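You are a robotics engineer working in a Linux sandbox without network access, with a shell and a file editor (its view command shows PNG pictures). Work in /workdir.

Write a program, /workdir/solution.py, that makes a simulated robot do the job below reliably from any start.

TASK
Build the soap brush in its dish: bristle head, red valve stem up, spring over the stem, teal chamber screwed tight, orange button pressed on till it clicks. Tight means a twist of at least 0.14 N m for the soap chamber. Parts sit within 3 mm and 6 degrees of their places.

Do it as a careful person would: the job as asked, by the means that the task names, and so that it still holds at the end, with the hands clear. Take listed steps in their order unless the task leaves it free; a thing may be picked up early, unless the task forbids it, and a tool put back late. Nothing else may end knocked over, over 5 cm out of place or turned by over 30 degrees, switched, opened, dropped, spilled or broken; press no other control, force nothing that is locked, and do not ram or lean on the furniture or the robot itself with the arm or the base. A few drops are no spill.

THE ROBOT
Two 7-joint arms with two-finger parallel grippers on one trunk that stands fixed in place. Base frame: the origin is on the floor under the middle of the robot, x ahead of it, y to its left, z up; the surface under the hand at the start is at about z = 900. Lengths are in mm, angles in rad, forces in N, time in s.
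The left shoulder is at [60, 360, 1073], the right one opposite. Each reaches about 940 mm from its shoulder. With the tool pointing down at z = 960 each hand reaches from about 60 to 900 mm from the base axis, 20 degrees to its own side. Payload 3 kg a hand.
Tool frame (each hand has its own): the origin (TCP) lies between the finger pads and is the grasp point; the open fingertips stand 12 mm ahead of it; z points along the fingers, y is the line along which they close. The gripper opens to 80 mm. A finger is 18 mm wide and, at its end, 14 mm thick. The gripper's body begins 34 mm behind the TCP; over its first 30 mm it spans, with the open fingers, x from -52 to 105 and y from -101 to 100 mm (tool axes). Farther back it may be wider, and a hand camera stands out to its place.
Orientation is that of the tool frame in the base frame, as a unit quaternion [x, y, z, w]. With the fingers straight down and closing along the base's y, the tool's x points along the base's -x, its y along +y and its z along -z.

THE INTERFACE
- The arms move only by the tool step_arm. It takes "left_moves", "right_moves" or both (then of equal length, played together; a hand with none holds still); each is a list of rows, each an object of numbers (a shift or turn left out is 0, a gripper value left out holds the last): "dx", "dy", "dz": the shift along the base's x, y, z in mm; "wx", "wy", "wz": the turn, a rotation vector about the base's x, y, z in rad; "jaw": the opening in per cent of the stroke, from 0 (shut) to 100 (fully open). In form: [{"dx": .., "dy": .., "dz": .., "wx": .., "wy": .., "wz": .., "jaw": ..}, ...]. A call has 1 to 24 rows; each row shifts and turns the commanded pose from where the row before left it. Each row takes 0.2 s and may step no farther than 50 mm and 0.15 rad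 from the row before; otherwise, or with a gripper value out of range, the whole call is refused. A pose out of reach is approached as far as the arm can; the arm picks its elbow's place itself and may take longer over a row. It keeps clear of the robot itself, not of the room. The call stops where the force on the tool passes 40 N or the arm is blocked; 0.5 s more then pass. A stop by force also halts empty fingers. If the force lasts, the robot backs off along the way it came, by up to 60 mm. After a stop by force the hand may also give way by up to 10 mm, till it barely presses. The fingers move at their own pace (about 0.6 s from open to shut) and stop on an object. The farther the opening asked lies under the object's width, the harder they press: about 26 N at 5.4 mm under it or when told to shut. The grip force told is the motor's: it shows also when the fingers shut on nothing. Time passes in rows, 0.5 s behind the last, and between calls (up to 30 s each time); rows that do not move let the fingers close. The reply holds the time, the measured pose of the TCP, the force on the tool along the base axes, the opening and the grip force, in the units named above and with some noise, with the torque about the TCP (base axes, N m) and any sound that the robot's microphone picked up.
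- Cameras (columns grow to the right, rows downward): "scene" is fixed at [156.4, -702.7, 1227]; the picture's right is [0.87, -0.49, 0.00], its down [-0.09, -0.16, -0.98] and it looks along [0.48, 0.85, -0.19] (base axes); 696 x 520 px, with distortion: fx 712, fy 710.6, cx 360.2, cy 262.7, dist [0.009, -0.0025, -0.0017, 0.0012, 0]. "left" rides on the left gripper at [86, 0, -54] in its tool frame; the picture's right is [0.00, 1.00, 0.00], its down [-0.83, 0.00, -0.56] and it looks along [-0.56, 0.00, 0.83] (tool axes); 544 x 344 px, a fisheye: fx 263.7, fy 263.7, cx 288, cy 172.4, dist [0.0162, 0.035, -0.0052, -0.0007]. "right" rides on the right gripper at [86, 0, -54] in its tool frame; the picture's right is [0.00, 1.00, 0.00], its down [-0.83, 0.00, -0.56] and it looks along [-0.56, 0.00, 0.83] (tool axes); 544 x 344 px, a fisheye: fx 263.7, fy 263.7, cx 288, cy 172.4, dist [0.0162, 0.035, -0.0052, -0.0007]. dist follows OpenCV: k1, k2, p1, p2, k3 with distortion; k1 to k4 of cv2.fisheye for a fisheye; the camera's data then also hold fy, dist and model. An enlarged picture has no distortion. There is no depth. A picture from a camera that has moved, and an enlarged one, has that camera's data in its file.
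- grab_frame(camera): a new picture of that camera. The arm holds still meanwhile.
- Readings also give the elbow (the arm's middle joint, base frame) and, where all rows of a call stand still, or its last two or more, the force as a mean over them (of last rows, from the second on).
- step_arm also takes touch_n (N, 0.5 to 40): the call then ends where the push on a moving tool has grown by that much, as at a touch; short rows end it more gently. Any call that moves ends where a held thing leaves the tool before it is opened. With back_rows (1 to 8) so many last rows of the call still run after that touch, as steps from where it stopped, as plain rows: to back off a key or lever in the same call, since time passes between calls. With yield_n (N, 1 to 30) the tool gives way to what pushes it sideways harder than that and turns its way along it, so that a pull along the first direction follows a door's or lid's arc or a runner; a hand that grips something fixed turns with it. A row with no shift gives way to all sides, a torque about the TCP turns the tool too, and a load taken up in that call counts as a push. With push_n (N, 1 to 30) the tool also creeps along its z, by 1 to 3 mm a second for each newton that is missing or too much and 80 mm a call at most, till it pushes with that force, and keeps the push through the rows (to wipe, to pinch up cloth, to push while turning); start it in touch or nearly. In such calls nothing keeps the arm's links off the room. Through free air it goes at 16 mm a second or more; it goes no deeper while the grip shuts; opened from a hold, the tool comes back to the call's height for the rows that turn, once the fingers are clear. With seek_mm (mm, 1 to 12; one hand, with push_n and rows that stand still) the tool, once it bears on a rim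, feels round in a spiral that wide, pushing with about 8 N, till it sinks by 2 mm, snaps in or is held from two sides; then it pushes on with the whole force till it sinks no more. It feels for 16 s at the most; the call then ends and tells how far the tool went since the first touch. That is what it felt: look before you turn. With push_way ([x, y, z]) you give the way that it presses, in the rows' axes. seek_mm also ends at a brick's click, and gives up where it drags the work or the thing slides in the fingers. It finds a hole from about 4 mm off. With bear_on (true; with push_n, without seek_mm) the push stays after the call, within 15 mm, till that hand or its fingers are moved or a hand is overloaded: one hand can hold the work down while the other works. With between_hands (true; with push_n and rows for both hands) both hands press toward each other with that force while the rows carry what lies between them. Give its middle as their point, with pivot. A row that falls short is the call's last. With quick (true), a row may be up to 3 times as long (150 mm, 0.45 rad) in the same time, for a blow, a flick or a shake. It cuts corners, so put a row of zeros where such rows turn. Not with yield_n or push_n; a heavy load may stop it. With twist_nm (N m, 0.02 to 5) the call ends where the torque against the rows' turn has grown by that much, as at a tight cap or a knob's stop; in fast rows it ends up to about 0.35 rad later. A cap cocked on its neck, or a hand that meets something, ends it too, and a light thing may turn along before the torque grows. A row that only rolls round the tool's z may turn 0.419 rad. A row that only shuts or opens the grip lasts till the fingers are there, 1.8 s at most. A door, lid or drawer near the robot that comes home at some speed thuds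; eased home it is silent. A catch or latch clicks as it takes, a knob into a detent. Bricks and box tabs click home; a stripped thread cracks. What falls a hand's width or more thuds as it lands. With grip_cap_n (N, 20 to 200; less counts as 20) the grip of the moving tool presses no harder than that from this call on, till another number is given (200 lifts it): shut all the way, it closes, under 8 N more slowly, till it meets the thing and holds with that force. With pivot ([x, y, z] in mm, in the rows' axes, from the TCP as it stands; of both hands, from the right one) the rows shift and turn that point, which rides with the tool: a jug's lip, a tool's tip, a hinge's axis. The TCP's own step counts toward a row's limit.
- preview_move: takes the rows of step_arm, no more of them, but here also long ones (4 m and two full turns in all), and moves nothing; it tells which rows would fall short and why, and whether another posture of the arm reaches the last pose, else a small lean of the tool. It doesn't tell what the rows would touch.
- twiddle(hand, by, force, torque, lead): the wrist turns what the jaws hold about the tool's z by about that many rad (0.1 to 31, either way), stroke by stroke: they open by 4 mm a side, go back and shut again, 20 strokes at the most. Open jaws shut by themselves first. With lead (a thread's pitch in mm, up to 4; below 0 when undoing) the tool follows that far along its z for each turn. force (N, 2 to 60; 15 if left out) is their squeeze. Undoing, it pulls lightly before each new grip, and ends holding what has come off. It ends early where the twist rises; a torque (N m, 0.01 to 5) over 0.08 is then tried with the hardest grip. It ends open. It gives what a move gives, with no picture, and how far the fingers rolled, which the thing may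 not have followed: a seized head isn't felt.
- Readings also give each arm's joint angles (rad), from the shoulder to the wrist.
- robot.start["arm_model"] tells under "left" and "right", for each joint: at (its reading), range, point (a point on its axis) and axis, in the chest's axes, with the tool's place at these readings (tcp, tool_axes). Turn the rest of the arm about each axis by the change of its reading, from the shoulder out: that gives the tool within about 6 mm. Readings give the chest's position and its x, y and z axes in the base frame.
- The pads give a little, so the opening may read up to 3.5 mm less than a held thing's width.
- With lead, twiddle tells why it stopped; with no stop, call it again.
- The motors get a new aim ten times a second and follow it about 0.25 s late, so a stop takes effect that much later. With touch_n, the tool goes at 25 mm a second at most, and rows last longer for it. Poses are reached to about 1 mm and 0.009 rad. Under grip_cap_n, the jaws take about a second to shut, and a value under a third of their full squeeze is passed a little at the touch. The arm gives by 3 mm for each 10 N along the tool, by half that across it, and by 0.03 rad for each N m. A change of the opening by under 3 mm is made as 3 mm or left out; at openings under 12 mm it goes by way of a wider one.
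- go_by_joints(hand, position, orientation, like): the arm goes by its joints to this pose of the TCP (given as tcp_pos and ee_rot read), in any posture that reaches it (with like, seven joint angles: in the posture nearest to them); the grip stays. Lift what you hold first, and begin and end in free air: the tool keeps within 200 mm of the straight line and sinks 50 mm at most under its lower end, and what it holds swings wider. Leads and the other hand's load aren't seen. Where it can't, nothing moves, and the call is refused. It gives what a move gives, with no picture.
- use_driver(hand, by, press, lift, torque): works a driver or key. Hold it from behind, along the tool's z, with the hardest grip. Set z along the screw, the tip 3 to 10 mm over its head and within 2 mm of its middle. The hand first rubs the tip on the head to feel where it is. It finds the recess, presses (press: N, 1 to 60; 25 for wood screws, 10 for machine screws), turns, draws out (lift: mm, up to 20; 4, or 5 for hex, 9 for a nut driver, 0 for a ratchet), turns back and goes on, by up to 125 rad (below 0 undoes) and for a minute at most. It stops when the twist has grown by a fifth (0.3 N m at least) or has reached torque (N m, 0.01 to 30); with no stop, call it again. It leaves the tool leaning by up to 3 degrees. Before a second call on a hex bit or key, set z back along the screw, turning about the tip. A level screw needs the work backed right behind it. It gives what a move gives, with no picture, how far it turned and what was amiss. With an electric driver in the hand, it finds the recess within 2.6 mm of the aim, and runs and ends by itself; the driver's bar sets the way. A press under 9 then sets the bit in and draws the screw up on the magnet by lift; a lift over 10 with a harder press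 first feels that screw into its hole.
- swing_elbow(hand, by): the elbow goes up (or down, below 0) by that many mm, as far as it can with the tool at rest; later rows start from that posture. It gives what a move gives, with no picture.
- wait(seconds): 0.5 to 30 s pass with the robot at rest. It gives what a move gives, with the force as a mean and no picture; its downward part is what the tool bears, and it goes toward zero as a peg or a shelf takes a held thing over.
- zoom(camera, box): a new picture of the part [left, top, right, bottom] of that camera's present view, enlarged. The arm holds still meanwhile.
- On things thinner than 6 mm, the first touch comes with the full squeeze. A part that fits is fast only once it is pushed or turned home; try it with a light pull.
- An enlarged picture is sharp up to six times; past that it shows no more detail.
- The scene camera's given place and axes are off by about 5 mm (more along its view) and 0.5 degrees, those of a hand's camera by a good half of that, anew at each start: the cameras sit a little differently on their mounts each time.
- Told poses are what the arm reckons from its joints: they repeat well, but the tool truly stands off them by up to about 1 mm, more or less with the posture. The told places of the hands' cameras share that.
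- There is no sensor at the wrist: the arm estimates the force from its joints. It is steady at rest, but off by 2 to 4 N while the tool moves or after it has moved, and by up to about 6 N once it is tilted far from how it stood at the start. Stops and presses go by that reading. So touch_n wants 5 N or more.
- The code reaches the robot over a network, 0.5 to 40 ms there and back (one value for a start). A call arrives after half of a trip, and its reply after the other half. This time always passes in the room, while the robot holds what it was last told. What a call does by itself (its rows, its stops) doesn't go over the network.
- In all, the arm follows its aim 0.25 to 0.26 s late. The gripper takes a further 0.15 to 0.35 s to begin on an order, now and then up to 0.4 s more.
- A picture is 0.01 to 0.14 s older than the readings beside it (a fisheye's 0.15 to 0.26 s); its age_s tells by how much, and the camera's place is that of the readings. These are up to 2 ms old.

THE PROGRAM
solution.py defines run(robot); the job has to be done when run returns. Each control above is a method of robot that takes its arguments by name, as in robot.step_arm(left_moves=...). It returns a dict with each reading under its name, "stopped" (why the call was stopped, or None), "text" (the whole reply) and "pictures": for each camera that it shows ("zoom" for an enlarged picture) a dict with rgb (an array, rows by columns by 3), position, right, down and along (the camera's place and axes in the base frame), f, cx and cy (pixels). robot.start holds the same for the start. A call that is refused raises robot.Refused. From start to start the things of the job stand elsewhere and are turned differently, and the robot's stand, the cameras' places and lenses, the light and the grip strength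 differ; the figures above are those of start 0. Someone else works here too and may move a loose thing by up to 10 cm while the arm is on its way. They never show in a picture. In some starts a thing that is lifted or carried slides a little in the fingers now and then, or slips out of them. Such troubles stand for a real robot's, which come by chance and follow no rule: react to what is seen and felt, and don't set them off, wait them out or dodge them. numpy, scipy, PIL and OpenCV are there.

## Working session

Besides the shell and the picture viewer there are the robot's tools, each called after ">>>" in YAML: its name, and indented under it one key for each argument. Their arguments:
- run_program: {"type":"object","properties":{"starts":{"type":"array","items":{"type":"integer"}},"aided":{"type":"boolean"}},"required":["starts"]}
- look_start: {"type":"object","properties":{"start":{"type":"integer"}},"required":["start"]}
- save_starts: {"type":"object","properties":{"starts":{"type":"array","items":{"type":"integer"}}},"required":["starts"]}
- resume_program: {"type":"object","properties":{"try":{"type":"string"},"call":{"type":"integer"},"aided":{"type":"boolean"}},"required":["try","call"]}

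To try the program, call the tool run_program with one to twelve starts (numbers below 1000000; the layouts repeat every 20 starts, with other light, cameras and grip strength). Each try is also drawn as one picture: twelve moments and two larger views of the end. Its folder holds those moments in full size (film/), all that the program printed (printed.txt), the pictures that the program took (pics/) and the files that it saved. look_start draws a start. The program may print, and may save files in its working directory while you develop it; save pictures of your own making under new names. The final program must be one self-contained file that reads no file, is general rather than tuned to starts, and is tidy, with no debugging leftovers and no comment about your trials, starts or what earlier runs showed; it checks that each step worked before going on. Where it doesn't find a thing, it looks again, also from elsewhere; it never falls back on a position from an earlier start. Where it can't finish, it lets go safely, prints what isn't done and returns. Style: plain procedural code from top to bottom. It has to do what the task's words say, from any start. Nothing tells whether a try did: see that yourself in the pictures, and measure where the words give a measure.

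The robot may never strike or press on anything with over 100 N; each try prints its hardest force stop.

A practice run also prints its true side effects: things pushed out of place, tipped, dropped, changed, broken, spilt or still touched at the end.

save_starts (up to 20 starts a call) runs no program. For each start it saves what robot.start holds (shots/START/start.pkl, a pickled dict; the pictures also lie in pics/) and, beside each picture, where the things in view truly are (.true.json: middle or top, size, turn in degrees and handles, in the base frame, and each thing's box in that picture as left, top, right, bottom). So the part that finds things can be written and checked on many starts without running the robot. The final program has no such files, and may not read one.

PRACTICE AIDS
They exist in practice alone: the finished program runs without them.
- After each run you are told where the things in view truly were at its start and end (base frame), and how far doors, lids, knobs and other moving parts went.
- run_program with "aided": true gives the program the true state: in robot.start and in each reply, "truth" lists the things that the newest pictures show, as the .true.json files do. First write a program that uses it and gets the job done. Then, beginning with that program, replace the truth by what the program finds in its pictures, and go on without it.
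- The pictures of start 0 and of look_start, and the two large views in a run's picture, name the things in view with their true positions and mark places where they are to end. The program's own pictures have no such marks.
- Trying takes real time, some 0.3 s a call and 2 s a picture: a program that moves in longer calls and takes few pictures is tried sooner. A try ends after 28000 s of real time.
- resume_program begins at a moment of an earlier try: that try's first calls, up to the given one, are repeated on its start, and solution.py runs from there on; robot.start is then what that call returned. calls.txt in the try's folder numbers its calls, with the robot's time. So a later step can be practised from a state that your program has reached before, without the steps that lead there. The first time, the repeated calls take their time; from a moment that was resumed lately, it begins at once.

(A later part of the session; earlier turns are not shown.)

>>> run_program:
  starts: [0,2,5,9,13,18]
  aided: true

```text
start 0: the program ran to its end; ended at 102 s after 70 calls; force stops 0; side effects: none; picture: runs/015_start0/film.png
truly, at the start (base frame, mm): brush dish middle [576.0, -16.0, 908.0], turned -64.0 degrees; bristle head middle [632.0, 106.0, 923.0], turned 133.0 degrees; brush valve middle [748.0, 152.0, 922.0], turned 114.0 degrees; valve spring middle [586.0, -98.0, 912.0], turned -167.0 degrees; soap chamber middle [645.0, -176.0, 926.0], turned -9.0 degrees; push button middle [690.0, -31.0, 912.0], turned 59.0 degrees; kitchen scale tare button middle [797.0, -29.0, 919.0], slid to -0.0 (shut 0.0, open 2.0); dish cloth middle [845.0, -222.0, 904.0], its own corners [[750.0, -128.0, 903.0], [751.0, -317.0, 904.0], [939.0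, -314.0, 903.0], [937.0, -130.0, 903.0]], 100% lying open; mug of coffee middle [840.0, -435.0, 947.0], turned -120.0 degrees
truly, at the end (base frame, mm): brush dish middle [576.0, -16.0, 908.0], turned -64.0 degrees; bristle head middle [632.0, 106.0, 923.0], turned 133.0 degrees; brush valve middle [748.0, 152.0, 922.0], turned 114.0 degrees; valve spring middle [586.0, -98.0, 912.0], turned -167.0 degrees; soap chamber middle [645.0, -176.0, 926.0], turned -9.0 degrees; push button middle [690.0, -31.0, 912.0], turned 59.0 degrees; kitchen scale tare button middle [797.0, -29.0, 919.0], slid to -0.0 (shut 0.0, open 2.0); kitchen scale middle [880.0, 30.0, 909.0], turned -87.0 degrees; dish cloth middle [845.0, -222.0, 904.0], its own corners [[750.0, -128.0, 903.0], [751.0, -317.0, 904.0], [939.0, -314.0, 903.0], [937.0, -130.0, 903.0]], 100% lying open; blender speed dial middle [987.0, -230.0, 985.0], turned to 0.0 degrees (shut 0.0, open 120.0); milk jug middle [1055.0, -75.0, 950.0], turned 180.0 degrees; mug of coffee middle [840.0, -435.0, 947.0], turned -120.0 degrees; blender middle [1080.0, -230.0, 975.0], turned -90.0 degrees
truly, parts that move: kitchen scale tare button slides from 0 (shut) to 2 (open) mm: -0 at the start, -0 to -0 on the way, -0 at the end; blender speed dial turns from 0 (shut) to 120 (open) degrees: 0 at the start, 0 to 0 on the way, 0 at the end; dial turns from 0 (shut) to 355 (open) degrees: 0 at the start, 0 to 0 on the way, 0 at the end
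3 [0.988, 0.314, -0.401, 1.761, 0.141, 1.094, 0.955]
left [ 632.  106. 1040.] err [-2.3  0.9 -1. ] [ 0.1  0.1 -0.1] None 52.0 [0.606, 0.26, -0.204, 1.817, 0.058, 1.073, -1.785]
left [632. 106. 985.] err [-2.   1.  -0.8] [-0.1  0.2 -0.2] None 54.6 [0.681, 0.326, -0.286, 1.876, 0.115, 0.956, -0.777]
left [592. 109. 985.] err [-2.3  0.3 -1.5] [ 0.   0.  -0.1] None 57.2 [0.867, 0.23, -0.443, 2.033, 0.124, 0.904, 0.286]
left [ 644.  115. 1000.] err [-2.7  0.7 -1. ] [0.1 0.1 0.1] None 59.2 [0.86, 0.358, -0.511, 1.829, 0.204, 1.009, 0.895]
left [ 632.  106. 1040.] err [-2.4  0.6 -1.4] [0.1 0.1 0.1] None 60.6 [0.887, 0.29, -0.515, 1.815, 0.159, 1.082, 0.944]
left [ 748.  152. 1040.] err [-2.5  1.1 -0.8] [ 0.1 -0.4  0.2] None 65.5 [0.424, 0.565, -0.176, 1.353, 0.098, 1.225, -1.794]
left [748. 152. 985.] err [-2.6  0.7 -1.3] [-0.1  0.1  0. ] None 68.1 [0.553, 0.632, -0.344, 1.419, 0.223, 1.131, -0.817]
left [708. 150. 985.] err [-2.9  0.7 -0.6] [-0.1  0.2  0. ] None 70.7 [0.73, 0.531, -0.501, 1.621, 0.286, 1.065, 0.202]
left [ 759.  162. 1000.] err [-0.4  0.  -0.9] [ 0.1 -0.3 -0. ] None 72.7 [0.707, 0.712, -0.609, 1.339, 0.407, 1.211, 0.826]
left [ 748.  152. 1040.] err [ 0.1  0.3 -0.6] [ 0.1 -0.3 -0. ] None 74.1 [0.731, 0.656, -0.618, 1.323, 0.375, 1.276, 0.857]
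left [ 586.  -98. 1040.] err [ 0.3 -0.8 -0.6] [-0.5  0.1  0.2] None 80.2 [0.763, 0.494, -0.061, 1.459, 0.04, 1.187, -1.765]
left [586. -98. 985.] err [ 0.6 -0.8 -0.6] [-0.3 -0.   0.1] None 82.8 [0.899, 0.55, -0.229, 1.527, 0.14, 1.075, -0.775]
left [549. -84. 985.] err [ 0.4 -1.  -0.5] [-0.1 -0.3  0.3] None 85.4 [1.063, 0.445, -0.374, 1.716, 0.182, 1.011, 0.265]
left [ 600.  -93. 1000.] err [ 0.8 -0.9 -1.1] [ 0.3 -0.2  0.2] None 87.4 [1.073, 0.607, -0.489, 1.457, 0.291, 1.15, 0.874]
left [ 586.  -98. 1040.] err [ 0.  -0.6 -1. ] [ 0.3 -0.2  0.2] None 88.8 [1.098, 0.545, -0.494, 1.449, 0.258, 1.215, 0.909]
left [ 690.  -31. 1040.] err [ 0.9 -1.  -0.5] [-0.4  0.3  0.2] None 93.5 [0.623, 0.682, -0.105, 1.154, 0.077, 1.311, -1.777]
left [690. -31. 985.] err [ 1.  -1.2 -1.2] [-0.2 -0.  -0. ] None 96.1 [0.744, 0.724, -0.276, 1.25, 0.197, 1.19, -0.792]
left [651. -23. 985.] err [ 1.  -1.1 -0.6] [-0.2 -0.4 -0.1] None 98.7 [0.942, 0.611, -0.471, 1.489, 0.297, 1.107, 0.206]
left [ 703.  -24. 1000.] err [ 1.1 -0.8 -1.3] [ 0.2 -0.2 -0.2] None 100.7 [0.881, 0.799, -0.543, 1.161, 0.393, 1.281, 0.853]
left [ 690.  -31. 1040.] err [ 0.8 -0.6 -1.5] [ 0.2 -0.2 -0.2] None 102.1 [0.902, 0.744, -0.548, 1.15, 0.367, 1.34, 0.881]

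start 2: the program ran to its end; ended at 88 s after 60 calls; force stops 0; side effects: none; picture: runs/015_start2/film.png
truly, at the start (base frame, mm): brush dish middle [692.0, 137.0, 908.0], turned -71.0 degrees; bristle head middle [704.0, 0.0, 923.0], turned -30.0 degrees; brush valve middle [597.0, 73.0, 922.0], turned -56.0 degrees; valve spring middle [631.0, 19.0, 912.0], turned -157.0 degrees; soap chamber middle [683.0, -107.0, 926.0], turned -115.0 degrees; push button middle [808.0, -56.0, 912.0], turned -1.0 degrees
truly, at the end (base frame, mm): brush dish middle [692.0, 137.0, 908.0], turned -71.0 degrees; bristle head middle [704.0, 0.0, 923.0], turned -30.0 degrees; brush valve middle [597.0, 73.0, 922.0], turned -56.0 degrees; valve spring middle [631.0, 19.0, 912.0], turned -157.0 degrees; soap chamber middle [683.0, -107.0, 926.0], turned -115.0 degrees; push button middle [808.0, -56.0, 912.0], turned -1.0 degrees; kitchen scale tare button middle [897.0, 70.0, 919.0], slid to -0.0 (shut 0.0, open 2.0); dish cloth middle [945.0, -123.0, 904.0], its own corners [[850.0, -28.0, 903.0], [851.0, -217.0, 904.0], [1039.0, -214.0, 903.0], [1037.0, -31.0, 903.0]], 100% lying open; kitchen scale middle [980.0, 130.0, 909.0], turned -87.0 degrees
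truly, parts that move: kitchen scale tare button slides from 0 (shut) to 2 (open) mm: -0 at the start, -0 to -0 on the way, -0 at the end; blender speed dial turns from 0 (shut) to 120 (open) degrees: 0 at the start, 0 to 0 on the way, 0 at the end; dial turns from 0 (shut) to 355 (open) degrees: 0 at the start, 0 to 0 on the way, 0 at the end
 34.9 [0.061, -0.745, -0.164, 2.349, -0.112, 1.534, -0.054]
left [ 692.  137. 1040.] err [-1.2  0.4  0. ] [-0.   0.3  0.1] None 38.9 [0.34, 0.396, -0.002, 1.604, 0.002, 1.143, -1.744]
left [692. 137. 985.] err [-0.9  0.6 -0.2] [0.1 0.1 0.1] None 41.5 [0.482, 0.452, -0.168, 1.674, 0.084, 1.023, -0.749]
left [652. 137. 985.] err [-1.   1.8  0.1] [ 0.  -0.2 -0.2] None 44.0 [0.632, 0.346, -0.298, 1.85, 0.12, 0.96, 0.286]
left [ 703.  147. 1000.] err [-0.9  0.6  0.1] [ 0.1  0.  -0.1] None 46.0 [0.642, 0.483, -0.386, 1.618, 0.197, 1.079, 0.911]
left [ 692.  137. 1040.] err [-0.6  0.7  0.4] [ 0.1  0.  -0.1] None 47.3 [0.665, 0.422, -0.389, 1.602, 0.168, 1.15, 0.944]
left [ 704.    0. 1040.] err [-2.2  1.7  0. ] [ 0.1  0.  -0.1] None 52.7 [0.44, 0.646, 0.105, 1.211, -0.068, 1.288, -1.716]
left [704.   0. 985.] err [-1.6  1.3  0.1] [-0.2 -0.  -0.1] None 55.2 [0.565, 0.675, -0.08, 1.304, 0.056, 1.161, -0.73]
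left [665.   6. 985.] err [-1.6  1.7  0.1] [-0.2 -0.1 -0.2] None 57.8 [0.742, 0.552, -0.267, 1.529, 0.161, 1.079, 0.272]
left [ 717.    8. 1000.] err [-1.6  1.9 -0.6] [ 0.   0.  -0.2] None 59.8 [0.731, 0.728, -0.36, 1.222, 0.25, 1.234, 0.908]
left [ 704.    0. 1040.] err [-1.3  1.4 -0.4] [ 0.   0.  -0.2] None 61.1 [0.749, 0.674, -0.361, 1.206, 0.23, 1.3, 0.934]
left [ 597.   73. 1040.] err [-0.4  0.9 -0.1] [-0.2 -0.2  0.1] None 66.1 [0.508, 0.204, -0.021, 1.887, 0.007, 1.045, -1.751]
left [597.  73. 985.] err [-0.4  0.8 -0.1] [-0.   0.2 -0.1] None 68.7 [0.641, 0.272, -0.161, 1.944, 0.056, 0.93, -0.74]
left [557.  79. 985.] err [ 0.1  0.6 -0.3] [ 0.2 -0.  -0.3] None 71.2 [0.744, 0.171, -0.236, 2.089, 0.047, 0.888, 0.333]
left [ 610.   81. 1000.] err [ 0.5  0.7 -0.4] [ 0.  -0.1 -0.2] None 73.2 [0.749, 0.286, -0.302, 1.895, 0.099, 0.976, 0.956]
left [ 597.   73. 1040.] err [-0.2  0.9  0.2] [ 0.  -0.1 -0.3] None 74.6 [0.766, 0.216, -0.295, 1.88, 0.07, 1.056, 0.995]
left [ 631.   19. 1040.] err [-0.4 -0.1 -0.8] [ 0.1  0.  -0.1] None 79.7 [0.515, 0.382, 0.028, 1.628, -0.012, 1.133, -1.738]
left [631.  19. 985.] err [-0.3  0.  -0.7] [-0.2  0.1 -0.2] None 82.3 [0.658, 0.436, -0.138, 1.696, 0.073, 1.014, -0.745]
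left [592.  27. 985.] err [-0.   0.1 -0.2] [ 0.1  0.2 -0.2] None 84.8 [0.801, 0.335, -0.264, 1.861, 0.105, 0.963, 0.3]
left [ 644.   26. 1000.] err [ 0.   0.3 -0.2] [-0.1  0.2 -0.1] None 86.8 [0.813, 0.466, -0.349, 1.637, 0.178, 1.073, 0.92]
left [ 631.   19. 1040.] err [-0.2  0.3 -1.1] [ 0.1  0.3 -0.2] None 88.2 [0.834, 0.405, -0.349, 1.625, 0.15, 1.141, 0.953]

start 5: the program ran to its end; ended at 116 s after 78 calls; force stops 0; side effects: none; picture: runs/015_start5/film.png
truly, at the start (base frame, mm): brush dish middle [392.0, 21.0, 908.0], turned -114.0 degrees; bristle head middle [615.0, -84.0, 923.0], turned 119.0 degrees; brush valve middle [540.0, 4.0, 922.0], turned 78.0 degrees; valve spring middle [488.0, 84.0, 912.0], turned 30.0 degrees; soap chamber middle [501.0, -68.0, 926.0], turned 152.0 degrees; push button middle [541.0, -134.0, 912.0], turned 50.0 degrees; kitchen scale tare button middle [584.0, 119.0, 919.0], slid to -0.0 (shut 0.0, open 2.0); kitchen scale middle [601.0, 219.0, 909.0], turned -42.0 degrees; knob middle [749.0, 425.0, 1175.0], turned -45.0 degrees; kitchen roll middle [749.0, 425.0, 1024.0], turned -45.0 degrees
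truly, at the end (base frame, mm): brush dish middle [408.0, -44.0, 908.0], turned -123.0 degrees; bristle head middle [615.0, -84.0, 923.0], turned 119.0 degrees; brush valve middle [540.0, 4.0, 922.0], turned 78.0 degrees; valve spring middle [488.0, 84.0, 912.0], turned 30.0 degrees; soap chamber middle [501.0, -68.0, 926.0], turned 152.0 degrees; push button middle [541.0, -134.0, 912.0], turned 50.0 degrees; kitchen scale tare button middle [584.0, 119.0, 919.0], slid to -0.0 (shut 0.0, open 2.0); dish cloth middle [755.0, 16.0, 904.0], its own corners [[621.0, 16.0, 903.0], [755.0, -117.0, 904.0], [886.0, 18.0, 903.0], [754.0, 146.0, 903.0]], 100% lying open; mug of coffee middle [902.0, -138.0, 947.0], turned -75.0 degrees; kitchen scale middle [601.0, 219.0, 909.0], turned -42.0 degrees; blender speed dial middle [861.0, 112.0, 985.0], turned to 0.0 degrees (shut 0.0, open 120.0); dial middle [955.0, -21.0, 948.0], turned to 0.0 degrees (shut 0.0, open 355.0); kitchen timer middle [955.0, -21.0, 917.0], turned -45.0 degrees
truly, parts that move: kitchen scale tare button slides from 0 (shut) to 2 (open) mm: -0 at the start, -0 to -0 on the way, -0 at the end; blender speed dial turns from 0 (shut) to 120 (open) degrees: 0 at the start, 0 to 0 on the way, 0 at the end; dial turns from 0 (shut) to 355 (open) degrees: 0 at the start, 0 to 0 on the way, 0 at the end
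.557, -0.291, 1.382, 0.161, 1.227, 0.96]
left [ 540.    4. 1040.] err [-1.4  1.7 -0.7] [-0.   0.1 -0.3] None 66.5 [0.576, 0.171, 0.063, 1.934, -0.01, 1.037, -1.744]
left [540.   4. 985.] err [-1.   1.4 -0.7] [-0.2  0.1 -0.1] None 69.1 [0.721, 0.236, -0.089, 1.995, 0.031, 0.913, -0.724]
left [502.  15. 985.] err [-1.4  2.  -1. ] [-0.2  0.  -0.1] None 71.8 [0.805, 0.133, -0.147, 2.142, 0.03, 0.869, 0.349]
left [ 554.   10. 1000.] err [-1.3  1.4 -0.7] [-0.   0.2 -0.4] None 73.8 [0.808, 0.243, -0.204, 1.948, 0.063, 0.958, 0.976]
left [ 540.    4. 1040.] err [-1.4  0.9 -0.8] [-0.2  0.2 -0.4] None 75.2 [0.822, 0.176, -0.195, 1.93, 0.044, 1.04, 1.012]
left [ 488.   84. 1040.] err [-1.2  1.1 -0.8] [ 0.2  0.2 -0.3] None 80.1 [0.695, -0.082, -0.12, 2.251, -0.012, 0.976, -1.742]
left [488.  84. 985.] err [-1.   1.7 -1.6] [0.  0.  0.1] None 82.7 [0.654, -0.005, -0.082, 2.32, -0.002, 0.827, -0.698]
left [449.  93. 985.] err [-1.6  1.1 -1. ] [-0.2 -0.1 -0.2] None 85.3 [0.744, -0.113, -0.141, 2.445, -0.019, 0.805, 0.389]
left [ 501.   91. 1000.] err [-1.1  1.  -1.5] [ 0.   0.  -0.3] None 87.3 [0.682, -0.007, -0.134, 2.278, 0.0, 0.871, 1.018]
left [ 488.   84. 1040.] err [-1.9  1.4 -0.7] [ 0.   0.  -0.3] None 88.7 [0.689, -0.086, -0.115, 2.255, -0.01, 0.97, 1.051]
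left [ 501.  -68. 1040.] err [-1.3  1.7 -1.3] [ 0.1  0.1 -0.2] None 94.1 [0.745, 0.222, 0.026, 1.864, -0.005, 1.058, -1.744]
left [501. -68. 985.] err [-1.2  1.7 -1.5] [-0.2  0.3 -0. ] None 96.7 [0.819, 0.284, -0.052, 1.927, 0.024, 0.935, -0.716]
left [464. -52. 985.] err [-1.8  1.3 -0.9] [ 0.1 -0.1 -0.1] None 99.3 [0.918, 0.18, -0.127, 2.077, 0.028, 0.887, 0.351]
left [ 515.  -64. 1000.] err [-1.2  1.3 -1.2] [ 0.1  0.1 -0.1] None 101.3 [0.986, 0.297, -0.255, 1.876, 0.089, 0.983, 0.967]
left [ 501.  -68. 1040.] err [-1.7  1.3 -1.5] [ 0.1  0.1 -0.1] None 102.7 [1.002, 0.229, -0.248, 1.862, 0.065, 1.059, 1.004]
left [ 541. -134. 1040.] err [-1.   2.  -1.2] [ 0.3  0.2 -0.2] None 107.8 [0.714, 0.463, 0.105, 1.51, -0.051, 1.176, -1.719]
left [ 541. -134.  985.] err [-1.5  2.1 -1.6] [-0.1  0.2 -0.3] None 110.5 [0.852, 0.504, -0.066, 1.587, 0.042, 1.052, -0.728]
left [ 505. -117.  985.] err [-0.3 -0.4  0.4] [-0.1 -0.2  0.1] None 113.0 [0.998, 0.4, -0.199, 1.758, 0.093, 0.991, 0.314]
left [ 556. -130. 1000.] err [-0.  -0.3 -0.4] [0.1 0.5 0.1] None 115.1 [1.009, 0.543, -0.29, 1.506, 0.169, 1.122, 0.935]
left [ 541. -134. 1040.] err [0.3 0.8 0.1] [0.1 0.5 0. ] None 116.5 [1.063, 0.489, -0.333, 1.492, 0.171, 1.194, 0.951]

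start 9: the program ran to its end; ended at 114 s after 78 calls; force stops 0; side effects: none; picture: runs/015_start9/film.png
truly, at the start (base frame, mm): brush dish middle [598.0, 73.0, 908.0], turned -81.0 degrees; bristle head middle [593.0, 185.0, 923.0], turned 57.0 degrees; brush valve middle [712.0, -33.0, 922.0], turned -178.0 degrees; valve spring middle [526.0, -5.0, 912.0], turned -4.0 degrees; soap chamber middle [585.0, -74.0, 926.0], turned -42.0 degrees; push button middle [708.0, 60.0, 912.0], turned 174.0 degrees; kitchen scale tare button middle [797.0, 70.0, 919.0], slid to -0.0 (shut 0.0, open 2.0); mug of coffee middle [840.0, -335.0, 947.0], turned -120.0 degrees; dish cloth middle [845.0, -123.0, 904.0], its own corners [[750.0, -28.0, 903.0], [751.0, -217.0, 904.0], [939.0, -214.0, 903.0], [937.0, -31.0, 903.0]], 100% lying open; kitchen scale middle [880.0, 130.0, 909.0], turned -87.0 degrees
truly, at the end (base frame, mm): brush dish middle [598.0, 73.0, 908.0], turned -81.0 degrees; bristle head middle [679.0, 196.0, 923.0], turned 58.0 degrees; brush valve middle [712.0, -33.0, 922.0], turned -178.0 degrees; valve spring middle [526.0, -5.0, 912.0], turned -4.0 degrees; soap chamber middle [585.0, -74.0, 926.0], turned -42.0 degrees; push button middle [708.0, 60.0, 912.0], turned 174.0 degrees; kitchen scale tare button middle [797.0, 70.0, 919.0], slid to -0.0 (shut 0.0, open 2.0); kitchen scale middle [880.0, 130.0, 909.0], turned -87.0 degrees; dish cloth middle [845.0, -123.0, 904.0], its own corners [[750.0, -28.0, 903.0], [751.0, -217.0, 904.0], [939.0, -214.0, 903.0], [937.0, -31.0, 903.0]], 100% lying open; blender speed dial middle [987.0, -130.0, 985.0], turned to 0.0 degrees (shut 0.0, open 120.0); milk jug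 middle [1055.0, 25.0, 950.0], turned 180.0 degrees; mug of coffee middle [840.0, -335.0, 947.0], turned -120.0 degrees; blender middle [1080.0, -130.0, 975.0], turned -90.0 degrees; blender jug middle [1080.0, -155.0, 1153.0], turned -90.0 degrees; kitchen roll middle [1130.0, 170.0, 1024.0], turned -90.0 degrees; dial middle [960.0, -290.0, 948.0], turned to 0.0 degrees (shut 0.0, open 355.0)
truly, parts that move: kitchen scale tare button slides from 0 (shut) to 2 (open) mm: -0 at the start, -0 to -0 on the way, -0 at the end; blender speed dial turns from 0 (shut) to 120 (open) degrees: 0 at the start, 0 to 0 on the way, 0 at the end; dial turns from 0 (shut) to 355 (open) degrees: 0 at the start, 0 to 0 on the way, 0 at the end
 60.2 [0.62, 0.065, -0.307, 2.073, 0.024, 1.009, 1.03]
left [ 712.  -33. 1040.] err [-3.   1.4  0.3] [0.  0.  0.1] None 65.5 [0.456, 0.761, 0.15, 1.021, -0.105, 1.365, -1.702]
left [712. -33. 985.] err [ 0.2 -0.2  0.1] [-0.2  0.1  0. ] None 68.1 [0.571, 0.796, -0.045, 1.098, 0.038, 1.25, -0.716]
left [673. -25. 985.] err [ 0.5 -0.3  0. ] [-0.1 -0.1 -0.1] None 70.6 [0.712, 0.639, -0.202, 1.377, 0.133, 1.136, 0.298]
left [ 725.  -26. 1000.] err [-0.5 -0.3 -0.1] [-0.1 -0.1 -0.3] None 72.6 [0.693, 0.843, -0.293, 1.007, 0.223, 1.318, 0.937]
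left [ 712.  -33. 1040.] err [ 0.  -0.4  0. ] [ 0.1 -0.2 -0.3] None 73.9 [0.709, 0.794, -0.293, 0.986, 0.211, 1.384, 0.96]
left [ 526.   -5. 1040.] err [-1.  -0.8 -0.1] [ 0.1 -0.2  0. ] None 79.0 [0.576, 0.157, 0.096, 1.95, -0.021, 1.033, -1.728]
left [526.  -5. 985.] err [-0.6 -0.7 -0.1] [ 0.1  0.1 -0. ] None 81.6 [0.695, 0.225, -0.03, 2.007, 0.009, 0.913, -0.703]
left [488.   7. 985.] err [-0.8 -0.6 -0.4] [-0.1 -0.3 -0.2] None 84.2 [0.771, 0.119, -0.082, 2.155, 0.01, 0.862, 0.363]
left [ 540.    1. 1000.] err [-1.  -0.2 -0.7] [ 0.3  0.2 -0.1] None 86.1 [0.777, 0.229, -0.138, 1.965, 0.035, 0.955, 1.002]
left [ 526.   -5. 1040.] err [-1.5 -0.6  0.3] [ 0.2  0.  -0.3] None 87.5 [0.789, 0.161, -0.127, 1.946, 0.021, 1.04, 1.033]
left [ 585.  -74. 1040.] err [-1.6 -1.   0. ] [ 0.   0.  -0.1] None 92.6 [0.567, 0.438, 0.154, 1.548, -0.072, 1.161, -1.703]
left [585. -74. 985.] err [-1.3 -0.7 -0.3] [0.  0.  0.1] None 95.2 [0.712, 0.482, -0.023, 1.62, 0.01, 1.04, -0.702]
left [547. -61. 985.] err [-1.3 -1.2  0. ] [ 0.1 -0.1 -0. ] None 97.7 [0.852, 0.372, -0.152, 1.796, 0.063, 0.977, 0.333]
left [ 599.  -69. 1000.] err [-1.7 -0.8 -0.3] [ 0.2  0.2 -0. ] None 99.7 [0.874, 0.506, -0.244, 1.559, 0.131, 1.098, 0.956]
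left [ 585.  -74. 1040.] err [-0.9 -0.4 -0.2] [ 0.1  0.  -0. ] None 101.0 [0.89, 0.445, -0.243, 1.545, 0.112, 1.164, 0.983]
left [ 708.   60. 1040.] err [-0.5  0.7 -0.6] [ 0.1  0.1 -0.1] None 105.8 [0.393, 0.555, 0.056, 1.36, -0.035, 1.23, -1.728]
left [708.  60. 985.] err [-0.9  0.3 -0.8] [ 0.1 -0.1 -0.2] None 108.3 [0.534, 0.597, -0.131, 1.44, 0.079, 1.112, -0.744]
left [668.  63. 985.] err [-0.6 -0.2 -1. ] [-0.1 -0.3 -0.3] None 110.9 [0.691, 0.482, -0.279, 1.646, 0.148, 1.03, 0.276]
left [ 720.   69. 1000.] err [-1.3  0.1 -0.3] [-0.2 -0.1 -0.4] None 112.8 [0.716, 0.642, -0.408, 1.375, 0.264, 1.175, 0.885]
left [ 708.   60. 1040.] err [-0.7  0.5 -0.3] [0.1 0.  0. ] None 114.2 [0.737, 0.59, -0.414, 1.356, 0.237, 1.248, 0.925]

start 13: the program ran to its end; ended at 116 s after 79 calls; force stops 0; side effects: none; picture: runs/015_start13/film.png
truly, at the start (base frame, mm): brush dish middle [441.0, 141.0, 908.0], turned 154.0 degrees; bristle head middle [361.0, 218.0, 923.0], turned -177.0 degrees; brush valve middle [535.0, 79.0, 922.0], turned -63.0 degrees; valve spring middle [413.0, -28.0, 912.0], turned -49.0 degrees; soap chamber middle [571.0, -46.0, 926.0], turned -169.0 degrees; push button middle [461.0, -59.0, 912.0], turned 20.0 degrees; kitchen scale tare button middle [584.0, 189.0, 919.0], slid to -0.0 (shut 0.0, open 2.0); kitchen scale middle [601.0, 290.0, 909.0], turned -42.0 degrees; knob middle [750.0, 495.0, 1175.0], turned -45.0 degrees; dish cloth middle [755.0, 86.0, 904.0], its own corners [[621.0, 86.0, 903.0], [755.0, -47.0, 904.0], [886.0, 89.0, 903.0], [755.0, 217.0, 903.0]], 100% lying open
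truly, at the end (base frame, mm): brush dish middle [441.0, 141.0, 908.0], turned 154.0 degrees; bristle head middle [361.0, 218.0, 923.0], turned -177.0 degrees; brush valve middle [535.0, 79.0, 922.0], turned -63.0 degrees; valve spring middle [487.0, -10.0, 912.0], turned -47.0 degrees; soap chamber middle [571.0, -46.0, 926.0], turned -169.0 degrees; push button middle [461.0, -59.0, 912.0], turned 20.0 degrees; kitchen scale tare button middle [584.0, 189.0, 919.0], slid to -0.0 (shut 0.0, open 2.0); dish cloth middle [755.0, 86.0, 904.0], its own corners [[621.0, 86.0, 903.0], [755.0, -47.0, 904.0], [886.0, 89.0, 903.0], [755.0, 217.0, 903.0]], 100% lying open; kitchen scale middle [601.0, 290.0, 909.0], turned -42.0 degrees; mug of coffee middle [902.0, -67.0, 947.0], turned -75.0 degrees
truly, parts that move: kitchen scale tare button slides from 0 (shut) to 2 (open) mm: -0 at the start, -0 to -0 on the way, -0 at the end; blender speed dial turns from 0 (shut) to 120 (open) degrees: 0 at the start, 0 to 0 on the way, 0 at the end; dial turns from 0 (shut) to 355 (open) degrees: 0 at the start, 0 to 0 on the way, 0 at the end
.2  0.4  0.1] None 61.1 [0.202, -0.667, 0.232, 2.761, 0.175, 1.045, 0.904]
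left [ 535.   79. 1040.] err [ 0.   0.1 -0.3] [ 0.4 -0.2  0.1] None 66.3 [0.513, 0.044, 0.024, 2.1, -0.01, 0.998, -1.735]
left [535.  79. 985.] err [ 0.1  0.  -1. ] [0.4 0.4 0.2] None 68.9 [0.534, 0.119, 0.002, 2.155, -0.005, 0.876, -0.689]
left [496.  86. 985.] err [-0.1 -0.2 -0.7] [0.  0.1 0.4] None 71.5 [0.569, 0.014, -0.007, 2.292, 0.002, 0.838, 0.382]
left [ 548.   86. 1000.] err [ 0.4  0.1 -1. ] [0.1 0.3 0.2] None 73.4 [0.552, 0.117, -0.042, 2.114, 0.009, 0.915, 1.021]
left [ 535.   79. 1040.] err [ 0.3 -0.1 -0.9] [0.1 0.3 0.2] None 74.8 [0.562, 0.047, -0.03, 2.094, 0.003, 1.005, 1.047]
left [ 413.  -28. 1040.] err [ 0.8 -1.2 -0.8] [ 0.  -0.6  0.3] None 80.9 [0.679, -0.033, 0.155, 2.196, -0.003, 0.972, -1.735]
left [413. -28. 985.] err [ 0.8 -1.5 -1.1] [ 0.7 -0.1  0.1] None 83.5 [0.67, 0.047, 0.166, 2.25, -0.023, 0.85, -0.679]
left [378.  -9. 985.] err [ 0.4 -1.4 -0.6] [0.2 0.3 0.2] None 86.1 [0.67, -0.058, 0.19, 2.377, 0.017, 0.827, 0.368]
left [ 428.  -25. 1000.] err [ 0.8 -1.  -0.7] [0.2 0.5 0.2] None 88.1 [0.634, 0.047, 0.175, 2.206, -0.005, 0.897, 1.031]
left [ 413.  -28. 1040.] err [ 0.9 -1.3 -0.5] [0.2 0.5 0.2] None 89.5 [0.642, -0.026, 0.188, 2.185, 0.01, 0.991, 1.044]
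left [ 571.  -46. 1040.] err [ 0.  -0.6 -0.9] [ 0.3 -0.1  0.6] None 94.2 [0.415, 0.358, 0.295, 1.684, -0.12, 1.117, -1.66]
left [571. -46. 985.] err [ 0.3 -0.8 -1.2] [0.3 0.2 0.2] None 96.8 [0.567, 0.405, 0.12, 1.745, -0.059, 0.998, -0.656]
left [533. -33. 985.] err [ 0.6 -0.7 -0.9] [-0.1  0.2  0.3] None 99.4 [0.688, 0.293, 0.007, 1.909, 0.002, 0.942, 0.375]
left [ 585.  -40. 1000.] err [ 0.6 -0.6 -0.7] [-0.1  0.5  0.5] None 101.4 [0.726, 0.41, -0.086, 1.693, 0.045, 1.044, 1.007]
left [ 571.  -46. 1040.] err [ 1.1 -0.4 -1.3] [-0.1  0.5  0.5] None 102.8 [0.738, 0.351, -0.08, 1.679, 0.037, 1.119, 1.031]
left [ 461.  -59. 1040.] err [ 1.3  0.1 -0.9] [ 0.2 -0.7  0.3] None 107.9 [0.546, 0.129, 0.272, 1.997, -0.052, 1.016, -1.703]
left [461. -59. 985.] err [ 1.8 -0.5 -1.5] [ 0.4 -0.1  0.5] None 110.5 [0.611, 0.201, 0.204, 2.049, -0.059, 0.899, -0.649]
left [425. -41. 985.] err [ 1.5 -0.4 -1.4] [0.4 0.4 0.6] None 113.1 [0.675, 0.099, 0.157, 2.183, -0.019, 0.871, 0.396]
left [ 476.  -55. 1000.] err [ 1.6  0.5 -1.6] [-0.1  0.5  0.4] None 115.1 [0.77, 0.199, 0.012, 2.004, 0.005, 0.944, 1.025]
left [ 461.  -59. 1040.] err [ 1.4  0.1 -1.5] [-0.1  0.5  0.4] None 116.5 [0.778, 0.131, 0.026, 1.986, 0.003, 1.03, 1.047]

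start 18: the program ran to its end; ended at 88 s after 61 calls; force stops 0; side effects: none; picture: runs/015_start18/film.png
truly, at the start (base frame, mm): brush dish middle [694.0, 104.0, 908.0], turned -109.0 degrees; bristle head middle [795.0, 221.0, 923.0], turned 129.0 degrees; brush valve middle [608.0, -2.0, 922.0], turned 123.0 degrees; valve spring middle [817.0, -25.0, 912.0], turned 108.0 degrees; soap chamber middle [765.0, -101.0, 926.0], turned 58.0 degrees; push button middle [671.0, -2.0, 912.0], turned 86.0 degrees; kitchen scale tare button middle [897.0, 70.0, 919.0], slid to -0.0 (shut 0.0, open 2.0); dish cloth middle [945.0, -123.0, 904.0], its own corners [[850.0, -28.0, 903.0], [851.0, -217.0, 904.0], [1039.0, -214.0, 903.0], [1037.0, -31.0, 903.0]], 100% lying open; mug of coffee middle [940.0, -335.0, 947.0], turned -120.0 degrees
truly, at the end (base frame, mm): brush dish middle [694.0, 104.0, 908.0], turned -109.0 degrees; bristle head middle [795.0, 221.0, 923.0], turned 129.0 degrees; brush valve middle [608.0, -2.0, 922.0], turned 123.0 degrees; valve spring middle [817.0, -25.0, 912.0], turned 108.0 degrees; soap chamber middle [765.0, -101.0, 926.0], turned 58.0 degrees; push button middle [671.0, -2.0, 912.0], turned 86.0 degrees; kitchen scale tare button middle [897.0, 70.0, 919.0], slid to -0.0 (shut 0.0, open 2.0); dish cloth middle [945.0, -123.0, 904.0], its own corners [[850.0, -28.0, 903.0], [851.0, -217.0, 904.0], [1039.0, -214.0, 903.0], [1037.0, -31.0, 903.0]], 100% lying open; kitchen scale middle [980.0, 130.0, 909.0], turned -87.0 degrees; mug of coffee middle [940.0, -335.0, 947.0], turned -120.0 degrees; blender speed dial middle [1087.0, -130.0, 985.0], turned to 0.0 degrees (shut 0.0, open 120.0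)
truly, parts that move: kitchen scale tare button slides from 0 (shut) to 2 (open) mm: -0 at the start, -0 to -0 on the way, -0 at the end; blender speed dial turns from 0 (shut) to 120 (open) degrees: 0 at the start, 0 to 0 on the way, 0 at the end; dial turns from 0 (shut) to 355 (open) degrees: 0 at the start, 0 to 0 on the way, 0 at the end
ne 34.5 [0.024, -0.744, -0.141, 2.351, -0.098, 1.532, -0.077]
left [ 694.  104. 1040.] err [-1.5 -0.2  1.1] [0.1 0.1 0.3] None 38.6 [0.401, 0.44, -0.021, 1.536, 0.009, 1.168, -1.744]
left [694. 104. 985.] err [-1.1  0.   0.4] [-0.2  0.1  0.1] None 41.2 [0.506, 0.494, -0.147, 1.606, 0.086, 1.049, -0.745]
left [654. 105. 985.] err [-1.1  0.2  0.4] [-0.2 -0.1 -0.2] None 43.7 [0.7, 0.391, -0.332, 1.787, 0.152, 0.984, 0.271]
left [ 706.  113. 1000.] err [-1.3  0.2  0.9] [0.  0.  0.2] None 45.7 [0.705, 0.534, -0.421, 1.546, 0.234, 1.112, 0.897]
left [ 694.  104. 1040.] err [-1.   0.   0.8] [0.  0.  0.1] None 47.0 [0.728, 0.475, -0.424, 1.532, 0.206, 1.18, 0.932]
left [ 795.  221. 1040.] err [-1.3  1.5  0.6] [-0.1  0.1  0.2] None 51.7 [0.213, 0.698, -0.044, 1.122, 0.03, 1.325, -1.758]
left [795. 221. 985.] err [-1.6  1.1  0.5] [ 0.1  0.2 -0.1] None 54.2 [0.344, 0.738, -0.236, 1.215, 0.168, 1.211, -0.778]
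left [756. 215. 985.] err [-1.3  1.3  0.8] [ 0.1 -0.1  0.1] None 56.8 [0.511, 0.613, -0.398, 1.459, 0.248, 1.121, 0.236]
left [ 805.  232. 1000.] err [-1.3  0.8  0.2] [ 0.2  0.1 -0. ] None 58.7 [0.478, 0.81, -0.503, 1.122, 0.368, 1.295, 0.869]
left [ 795.  221. 1040.] err [-1.2  1.2  0.5] [ 0.2  0.1 -0. ] None 60.1 [0.497, 0.757, -0.508, 1.108, 0.346, 1.358, 0.895]
left [ 608.   -2. 1040.] err [0.  1.6 0.2] [ 0.3 -0.  -0.1] None 66.1 [0.593, 0.353, -0.012, 1.67, 0.002, 1.119, -1.751]
left [608.  -2. 985.] err [0.1 1.4 0.5] [-0.   0.2 -0.3] None 68.6 [0.688, 0.41, -0.122, 1.735, 0.061, 1.004, -0.742]
left [569.   7. 985.] err [-0.3  1.5  0.8] [ 0.1 -0.2 -0.3] None 71.2 [0.871, 0.307, -0.286, 1.902, 0.101, 0.944, 0.297]
left [ 621.    5. 1000.] err [-0.7  2.   0.4] [-0.2 -0.1 -0.2] None 73.1 [0.878, 0.433, -0.367, 1.691, 0.178, 1.047, 0.915]
left [ 608.   -2. 1040.] err [-0.5  1.7  0.1] [-0.3 -0.1 -0.2] None 74.4 [0.899, 0.37, -0.367, 1.676, 0.148, 1.119, 0.951]
left [ 671.   -2. 1040.] err [-1.5  1.3  0.6] [ 0.   0.  -0.3] None 79.3 [0.517, 0.532, 0.024, 1.393, -0.014, 1.216, -1.744]
left [671.  -2. 985.] err [-1.5  1.7  0.4] [-0.2  0.1 -0.1] None 81.9 [0.656, 0.579, -0.159, 1.468, 0.101, 1.101, -0.757]
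left [632.   5. 985.] err [-1.   1.2  0. ] [ 0.   0.  -0.1] None 84.4 [0.845, 0.475, -0.34, 1.663, 0.18, 1.033, 0.258]
left [ 684.    5. 1000.] err [-1.3  1.5 -0.1] [ 0.1  0.1 -0. ] None 86.4 [0.834, 0.632, -0.428, 1.398, 0.269, 1.171, 0.887]
left [ 671.   -2. 1040.] err [-1.3  0.9  0.3] [ 0.1  0.1 -0. ] None 87.7 [0.857, 0.574, -0.431, 1.384, 0.243, 1.239, 0.918]
```

```bash
cd /workdir && head -30 runs/015_start13/printed.txt | cut -c1-150; cat > /tmp/an.py <<'EOF'
import re, glob, numpy as np
D=[];pairs=[]
for f in glob.glob('runs/015_start*/printed.txt'):
    E=[];T=[];
    for l in open(f):
        m=re.match(r'left \[(.*?)\] err \[(.*?)\] \[(.*?)\] (\S+) (\S+)',l)
        if m: E.append(list(map(float,m[2].split()))+list(map(float,m[3].split())));T.append(float(m[5]))
    E=np.array(E);T=np.array(T);d=np.diff(E,axis=0);dt=np.diff(T)
    for i in range(len(d)-1):
        if np.linalg.norm(E[i,:3])<3 and np.linalg.norm(E[i+1,:3])<3: pairs.append([*d[i],*d[i+1],dt[i],dt[i+1]])
P=np.array(pairs)
for lo,hi in((0,1.6),(1.6,2.2),(2.2,3),(3,20)):
    m=(P[:,12]>lo)&(P[:,12]<=hi)
    print(lo,hi,m.sum(),P[m,:6].std(0).round(2),[round(np.corrcoef(P[m,k],P[m,6+k])[0,1],2) for k in range(6)])
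EOF
python3 /tmp/an.py; sed -n 1,30p runs/015_start13/calls.txt | cut -c1-200
```

```text
{'position': array([ 335.3,  239.8, 1281.1]), 'right': array([-1.e-03,  1.e+00,  8.e-04]), 'down': array([8.256e-01, 3.000e-04, 5.642e-01]), 'along': 
right [ 477.  -88. 1200.] err [0. 0. 0.] [0. 0. 0.] None 1.1 [0.438, -0.204, 0.126, 1.965, 0.026, 1.381, 0.557]
right [ 380. -420. 1220.] err [-0.1 -0.5 -0.1] [0. 0. 0.] None 4.1 [0.218, -0.77, -0.272, 2.346, -0.188, 1.546, 0.024]
left [ 307.  228. 1100.] err [-0.4  0.9 -0.3] [ 0.1 -0.1  0.1] None 6.0 [0.332, -0.925, 0.131, 2.759, 0.106, 1.304, -0.106]
left [ 503.  218. 1100.] err [0.1 0.3 0. ] [-0.  -0.1 -0.1] None 8.2 [0.192, -0.272, 0.11, 2.292, 0.033, 1.121, -0.028]
left [ 702.  213. 1100.] err [-0.8 -0.1 -0.2] [-0.1  0.  -0.2] None 10.4 [0.155, 0.323, 0.08, 1.56, -0.026, 1.257, 0.012]
left [ 322.   46. 1100.] err [-0.9  0.7 -0.2] [0.3 0.  0.1] None 13.8 [0.483, -0.48, 0.353, 2.45, 0.173, 1.154, -0.145]
left [ 511.   35. 1100.] err [-0.8  1.2  0.1] [0.  0.1 0. ] None 16.0 [0.321, 0.002, 0.302, 1.991, 0.0, 1.152, -0.003]
left [ 707.   27. 1100.] err [-0.9  0.3 -0.3] [0.  0.1 0.1] None 18.2 [0.332, 0.609, 0.222, 1.133, -0.126, 1.415, 0.061]
left [ 707.   27. 1100.] err [-0.8  0.7 -0.3] [0.  0.1 0.1] None 19.4 [0.332, 0.607, 0.22, 1.133, -0.126, 1.415, 0.059]
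left [ 380.  420. 1220.] err [-1.6  0.8 -0.6] [-0.1  0.2 -0.3] None 23.3 [-0.04, -0.74, -0.101, 2.353, -0.066, 1.529, -0.119]
right [ 307. -228. 1100.] err [-0.2 -0.3 -0.4] [-0.2  0.2 -0.1] None 25.6 [0.506, -0.913, -0.012, 2.758, -0.012, 1.3, 0.014]
right [ 503. -218. 1100.] err [0.1 0.2 0.1] [-0.2 -0.1 -0. ] None 27.8 [0.408, -0.272, -0.091, 2.292, -0.031, 1.121, 0.024]
right [ 702. -213. 1100.] err [-0.1 -0.   0.4] [ 0.2 -0.1  0.2] None 30.0 [0.333, 0.326, -0.129, 1.557, 0.047, 1.26, -0.033]
right [ 702. -213. 1100.] err [-0.2 -0.   0.5] [ 0.2 -0.1  0.2] None 31.2 [0.333, 0.326, -0.129, 1.559, 0.047, 1.258, -0.033]
right [ 380. -420. 1220.] err [-0.5  0.4  0. ] [-0.2  0.   0.3] None 34.5 [0.188, -0.764, -0.25, 2.347, -0.176, 1.543, 0.007]
left [ 441.  141. 1040.] err [-0.9  1.4 -0.4] [-0.1 -0.2  0. ] None 38.9 [0.674, -0.297, -0.148, 2.475, -0.052, 0.96, -1.707]
left [441. 141. 985.] err [-0.6  1.4 -0.6] [-0.   0.2  0. ] None 41.5 [0.546, -0.202, -0.026, 2.541, -0.005, 0.805, -0.696]
left [402. 148. 985.] err [-1.1  1.4 -0.2] [-0.2 -0.2 -0.1] None 44.1 [0.429, -0.325, 0.127, 2.662, 0.059, 0.799, 0.333]
left [ 454.  149. 1000.] err [-0.4  1.1  0.1] [ 0.1  0.1 -0.1] None 46.0 [0.297, -0.209, 0.192, 2.499, 0.054, 0.852, 0.972]
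left [ 441.  141. 1040.] err [-1.   1.4 -0.2] [ 0.1  0.1 -0.1] None 47.4 [0.351, -0.295, 0.164, 2.473, 0.059, 0.963, 0.997]
left [ 361.  218. 1040.] err [-0.9  2.4 -0.2] [ 0.2 -0.  -0.2] None 52.4 [0.763, -0.693, -0.319, 2.766, -0.236, 1.054, -1.559]
left [361. 218. 985.] err [-0.6  2.3 -0.5] [-0.1 -0.1 -0.1] None 55.0 [0.546, -0.567, -0.122, 2.859, -0.086, 0.848, -0.642]
left [321. 222. 985.] err [-0.8  2.9 -0.1] [-0.1 -0.3 -0.2] None 57.6 [0.368, -0.731, 0.129, 2.964, 0.11, 0.904, 0.3]
left [ 373.  227. 1000.] err [-0.4 -0.2 -0.3] [-0.2  0.4  0.1] None 59.8 [0.166, -0.571, 0.248, 2.805, 0.18, 0.906, 0.871]
left [ 361.  218. 1040.] err [-0.1 -0.3 -0.5] [-0.2  0.4  0.1] None 61.1 [0.202, -0.667, 0.232, 2.761, 0.175, 1.045, 0.904]
left [ 535.   79. 1040.] err [ 0.   0.1 -0.3] [ 0.4 -0.2  0.1] None 66.3 [0.513, 0.044, 0.024, 2.1, -0.01, 0.998, -1.735]
left [535.  79. 985.] err [ 0.1  0.  -1. ] [0.4 0.4 0.2] None 68.9 [0.534, 0.119, 0.002, 2.155, -0.005, 0.876, -0.689]
left [496.  86. 985.] err [-0.1 -0.2 -0.7] [0.  0.1 0.4] None 71.5 [0.569, 0.014, -0.007, 2.292, 0.002, 0.838, 0.382]
left [ 548.   86. 1000.] err [ 0.4  0.1 -1. ] [0.1 0.3 0.2] None 73.4 [0.552, 0.117, -0.042, 2.114, 0.009, 0.915, 1.021]
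0 1.6 31 [0.44 0.29 0.34 0.07 0.05 0.06] [np.float64(-0.33), np.float64(-0.01), np.float64(-0.63), np.float64(-0.18), np.float64(-0.14), np.float64(-0.23)]
1.6 2.2 45 [0.38 0.41 0.4  0.2  0.16 0.15] [np.float64(-0.52), np.float64(-0.24), np.float64(-0.28), np.float64(-0.22), np.float64(-0.19), np.float64(-0.27)]
2.2 3 65 [0.39 0.38 0.38 0.22 0.26 0.17] [np.float64(-0.39), np.float64(-0.4), np.float64(-0.59), np.float64(-0.28), np.float64(-0.25), np.float64(-0.35)]
3 20 42 [0.73 0.67 0.43 0.26 0.33 0.19] [np.float64(-0.25), np.float64(-0.13), np.float64(-0.53), np.float64(-0.49), np.float64(-0.76), np.float64(-0.5)]
1 1.1 s step_arm
2 4.1 s step_arm
3 6.0 s step_arm
4 6.1 s zoom
5 8.2 s step_arm
6 8.3 s zoom
7 10.4 s step_arm
8 10.4 s zoom
9 13.8 s step_arm
10 13.8 s zoom
11 16.0 s step_arm
12 16.0 s zoom
13 18.2 s step_arm
14 18.2 s zoom
15 19.4 s step_arm
16 23.3 s step_arm
17 25.6 s step_arm
18 25.7 s zoom
19 27.8 s step_arm
20 27.9 s zoom
21 30.0 s step_arm
22 30.1 s zoom
23 31.2 s step_arm
24 34.5 s step_arm
25 38.9 s step_arm
26 38.9 s zoom
27 41.5 s step_arm
28 41.5 s zoom
29 44.1 s step_arm
30 44.1 s zoom
```

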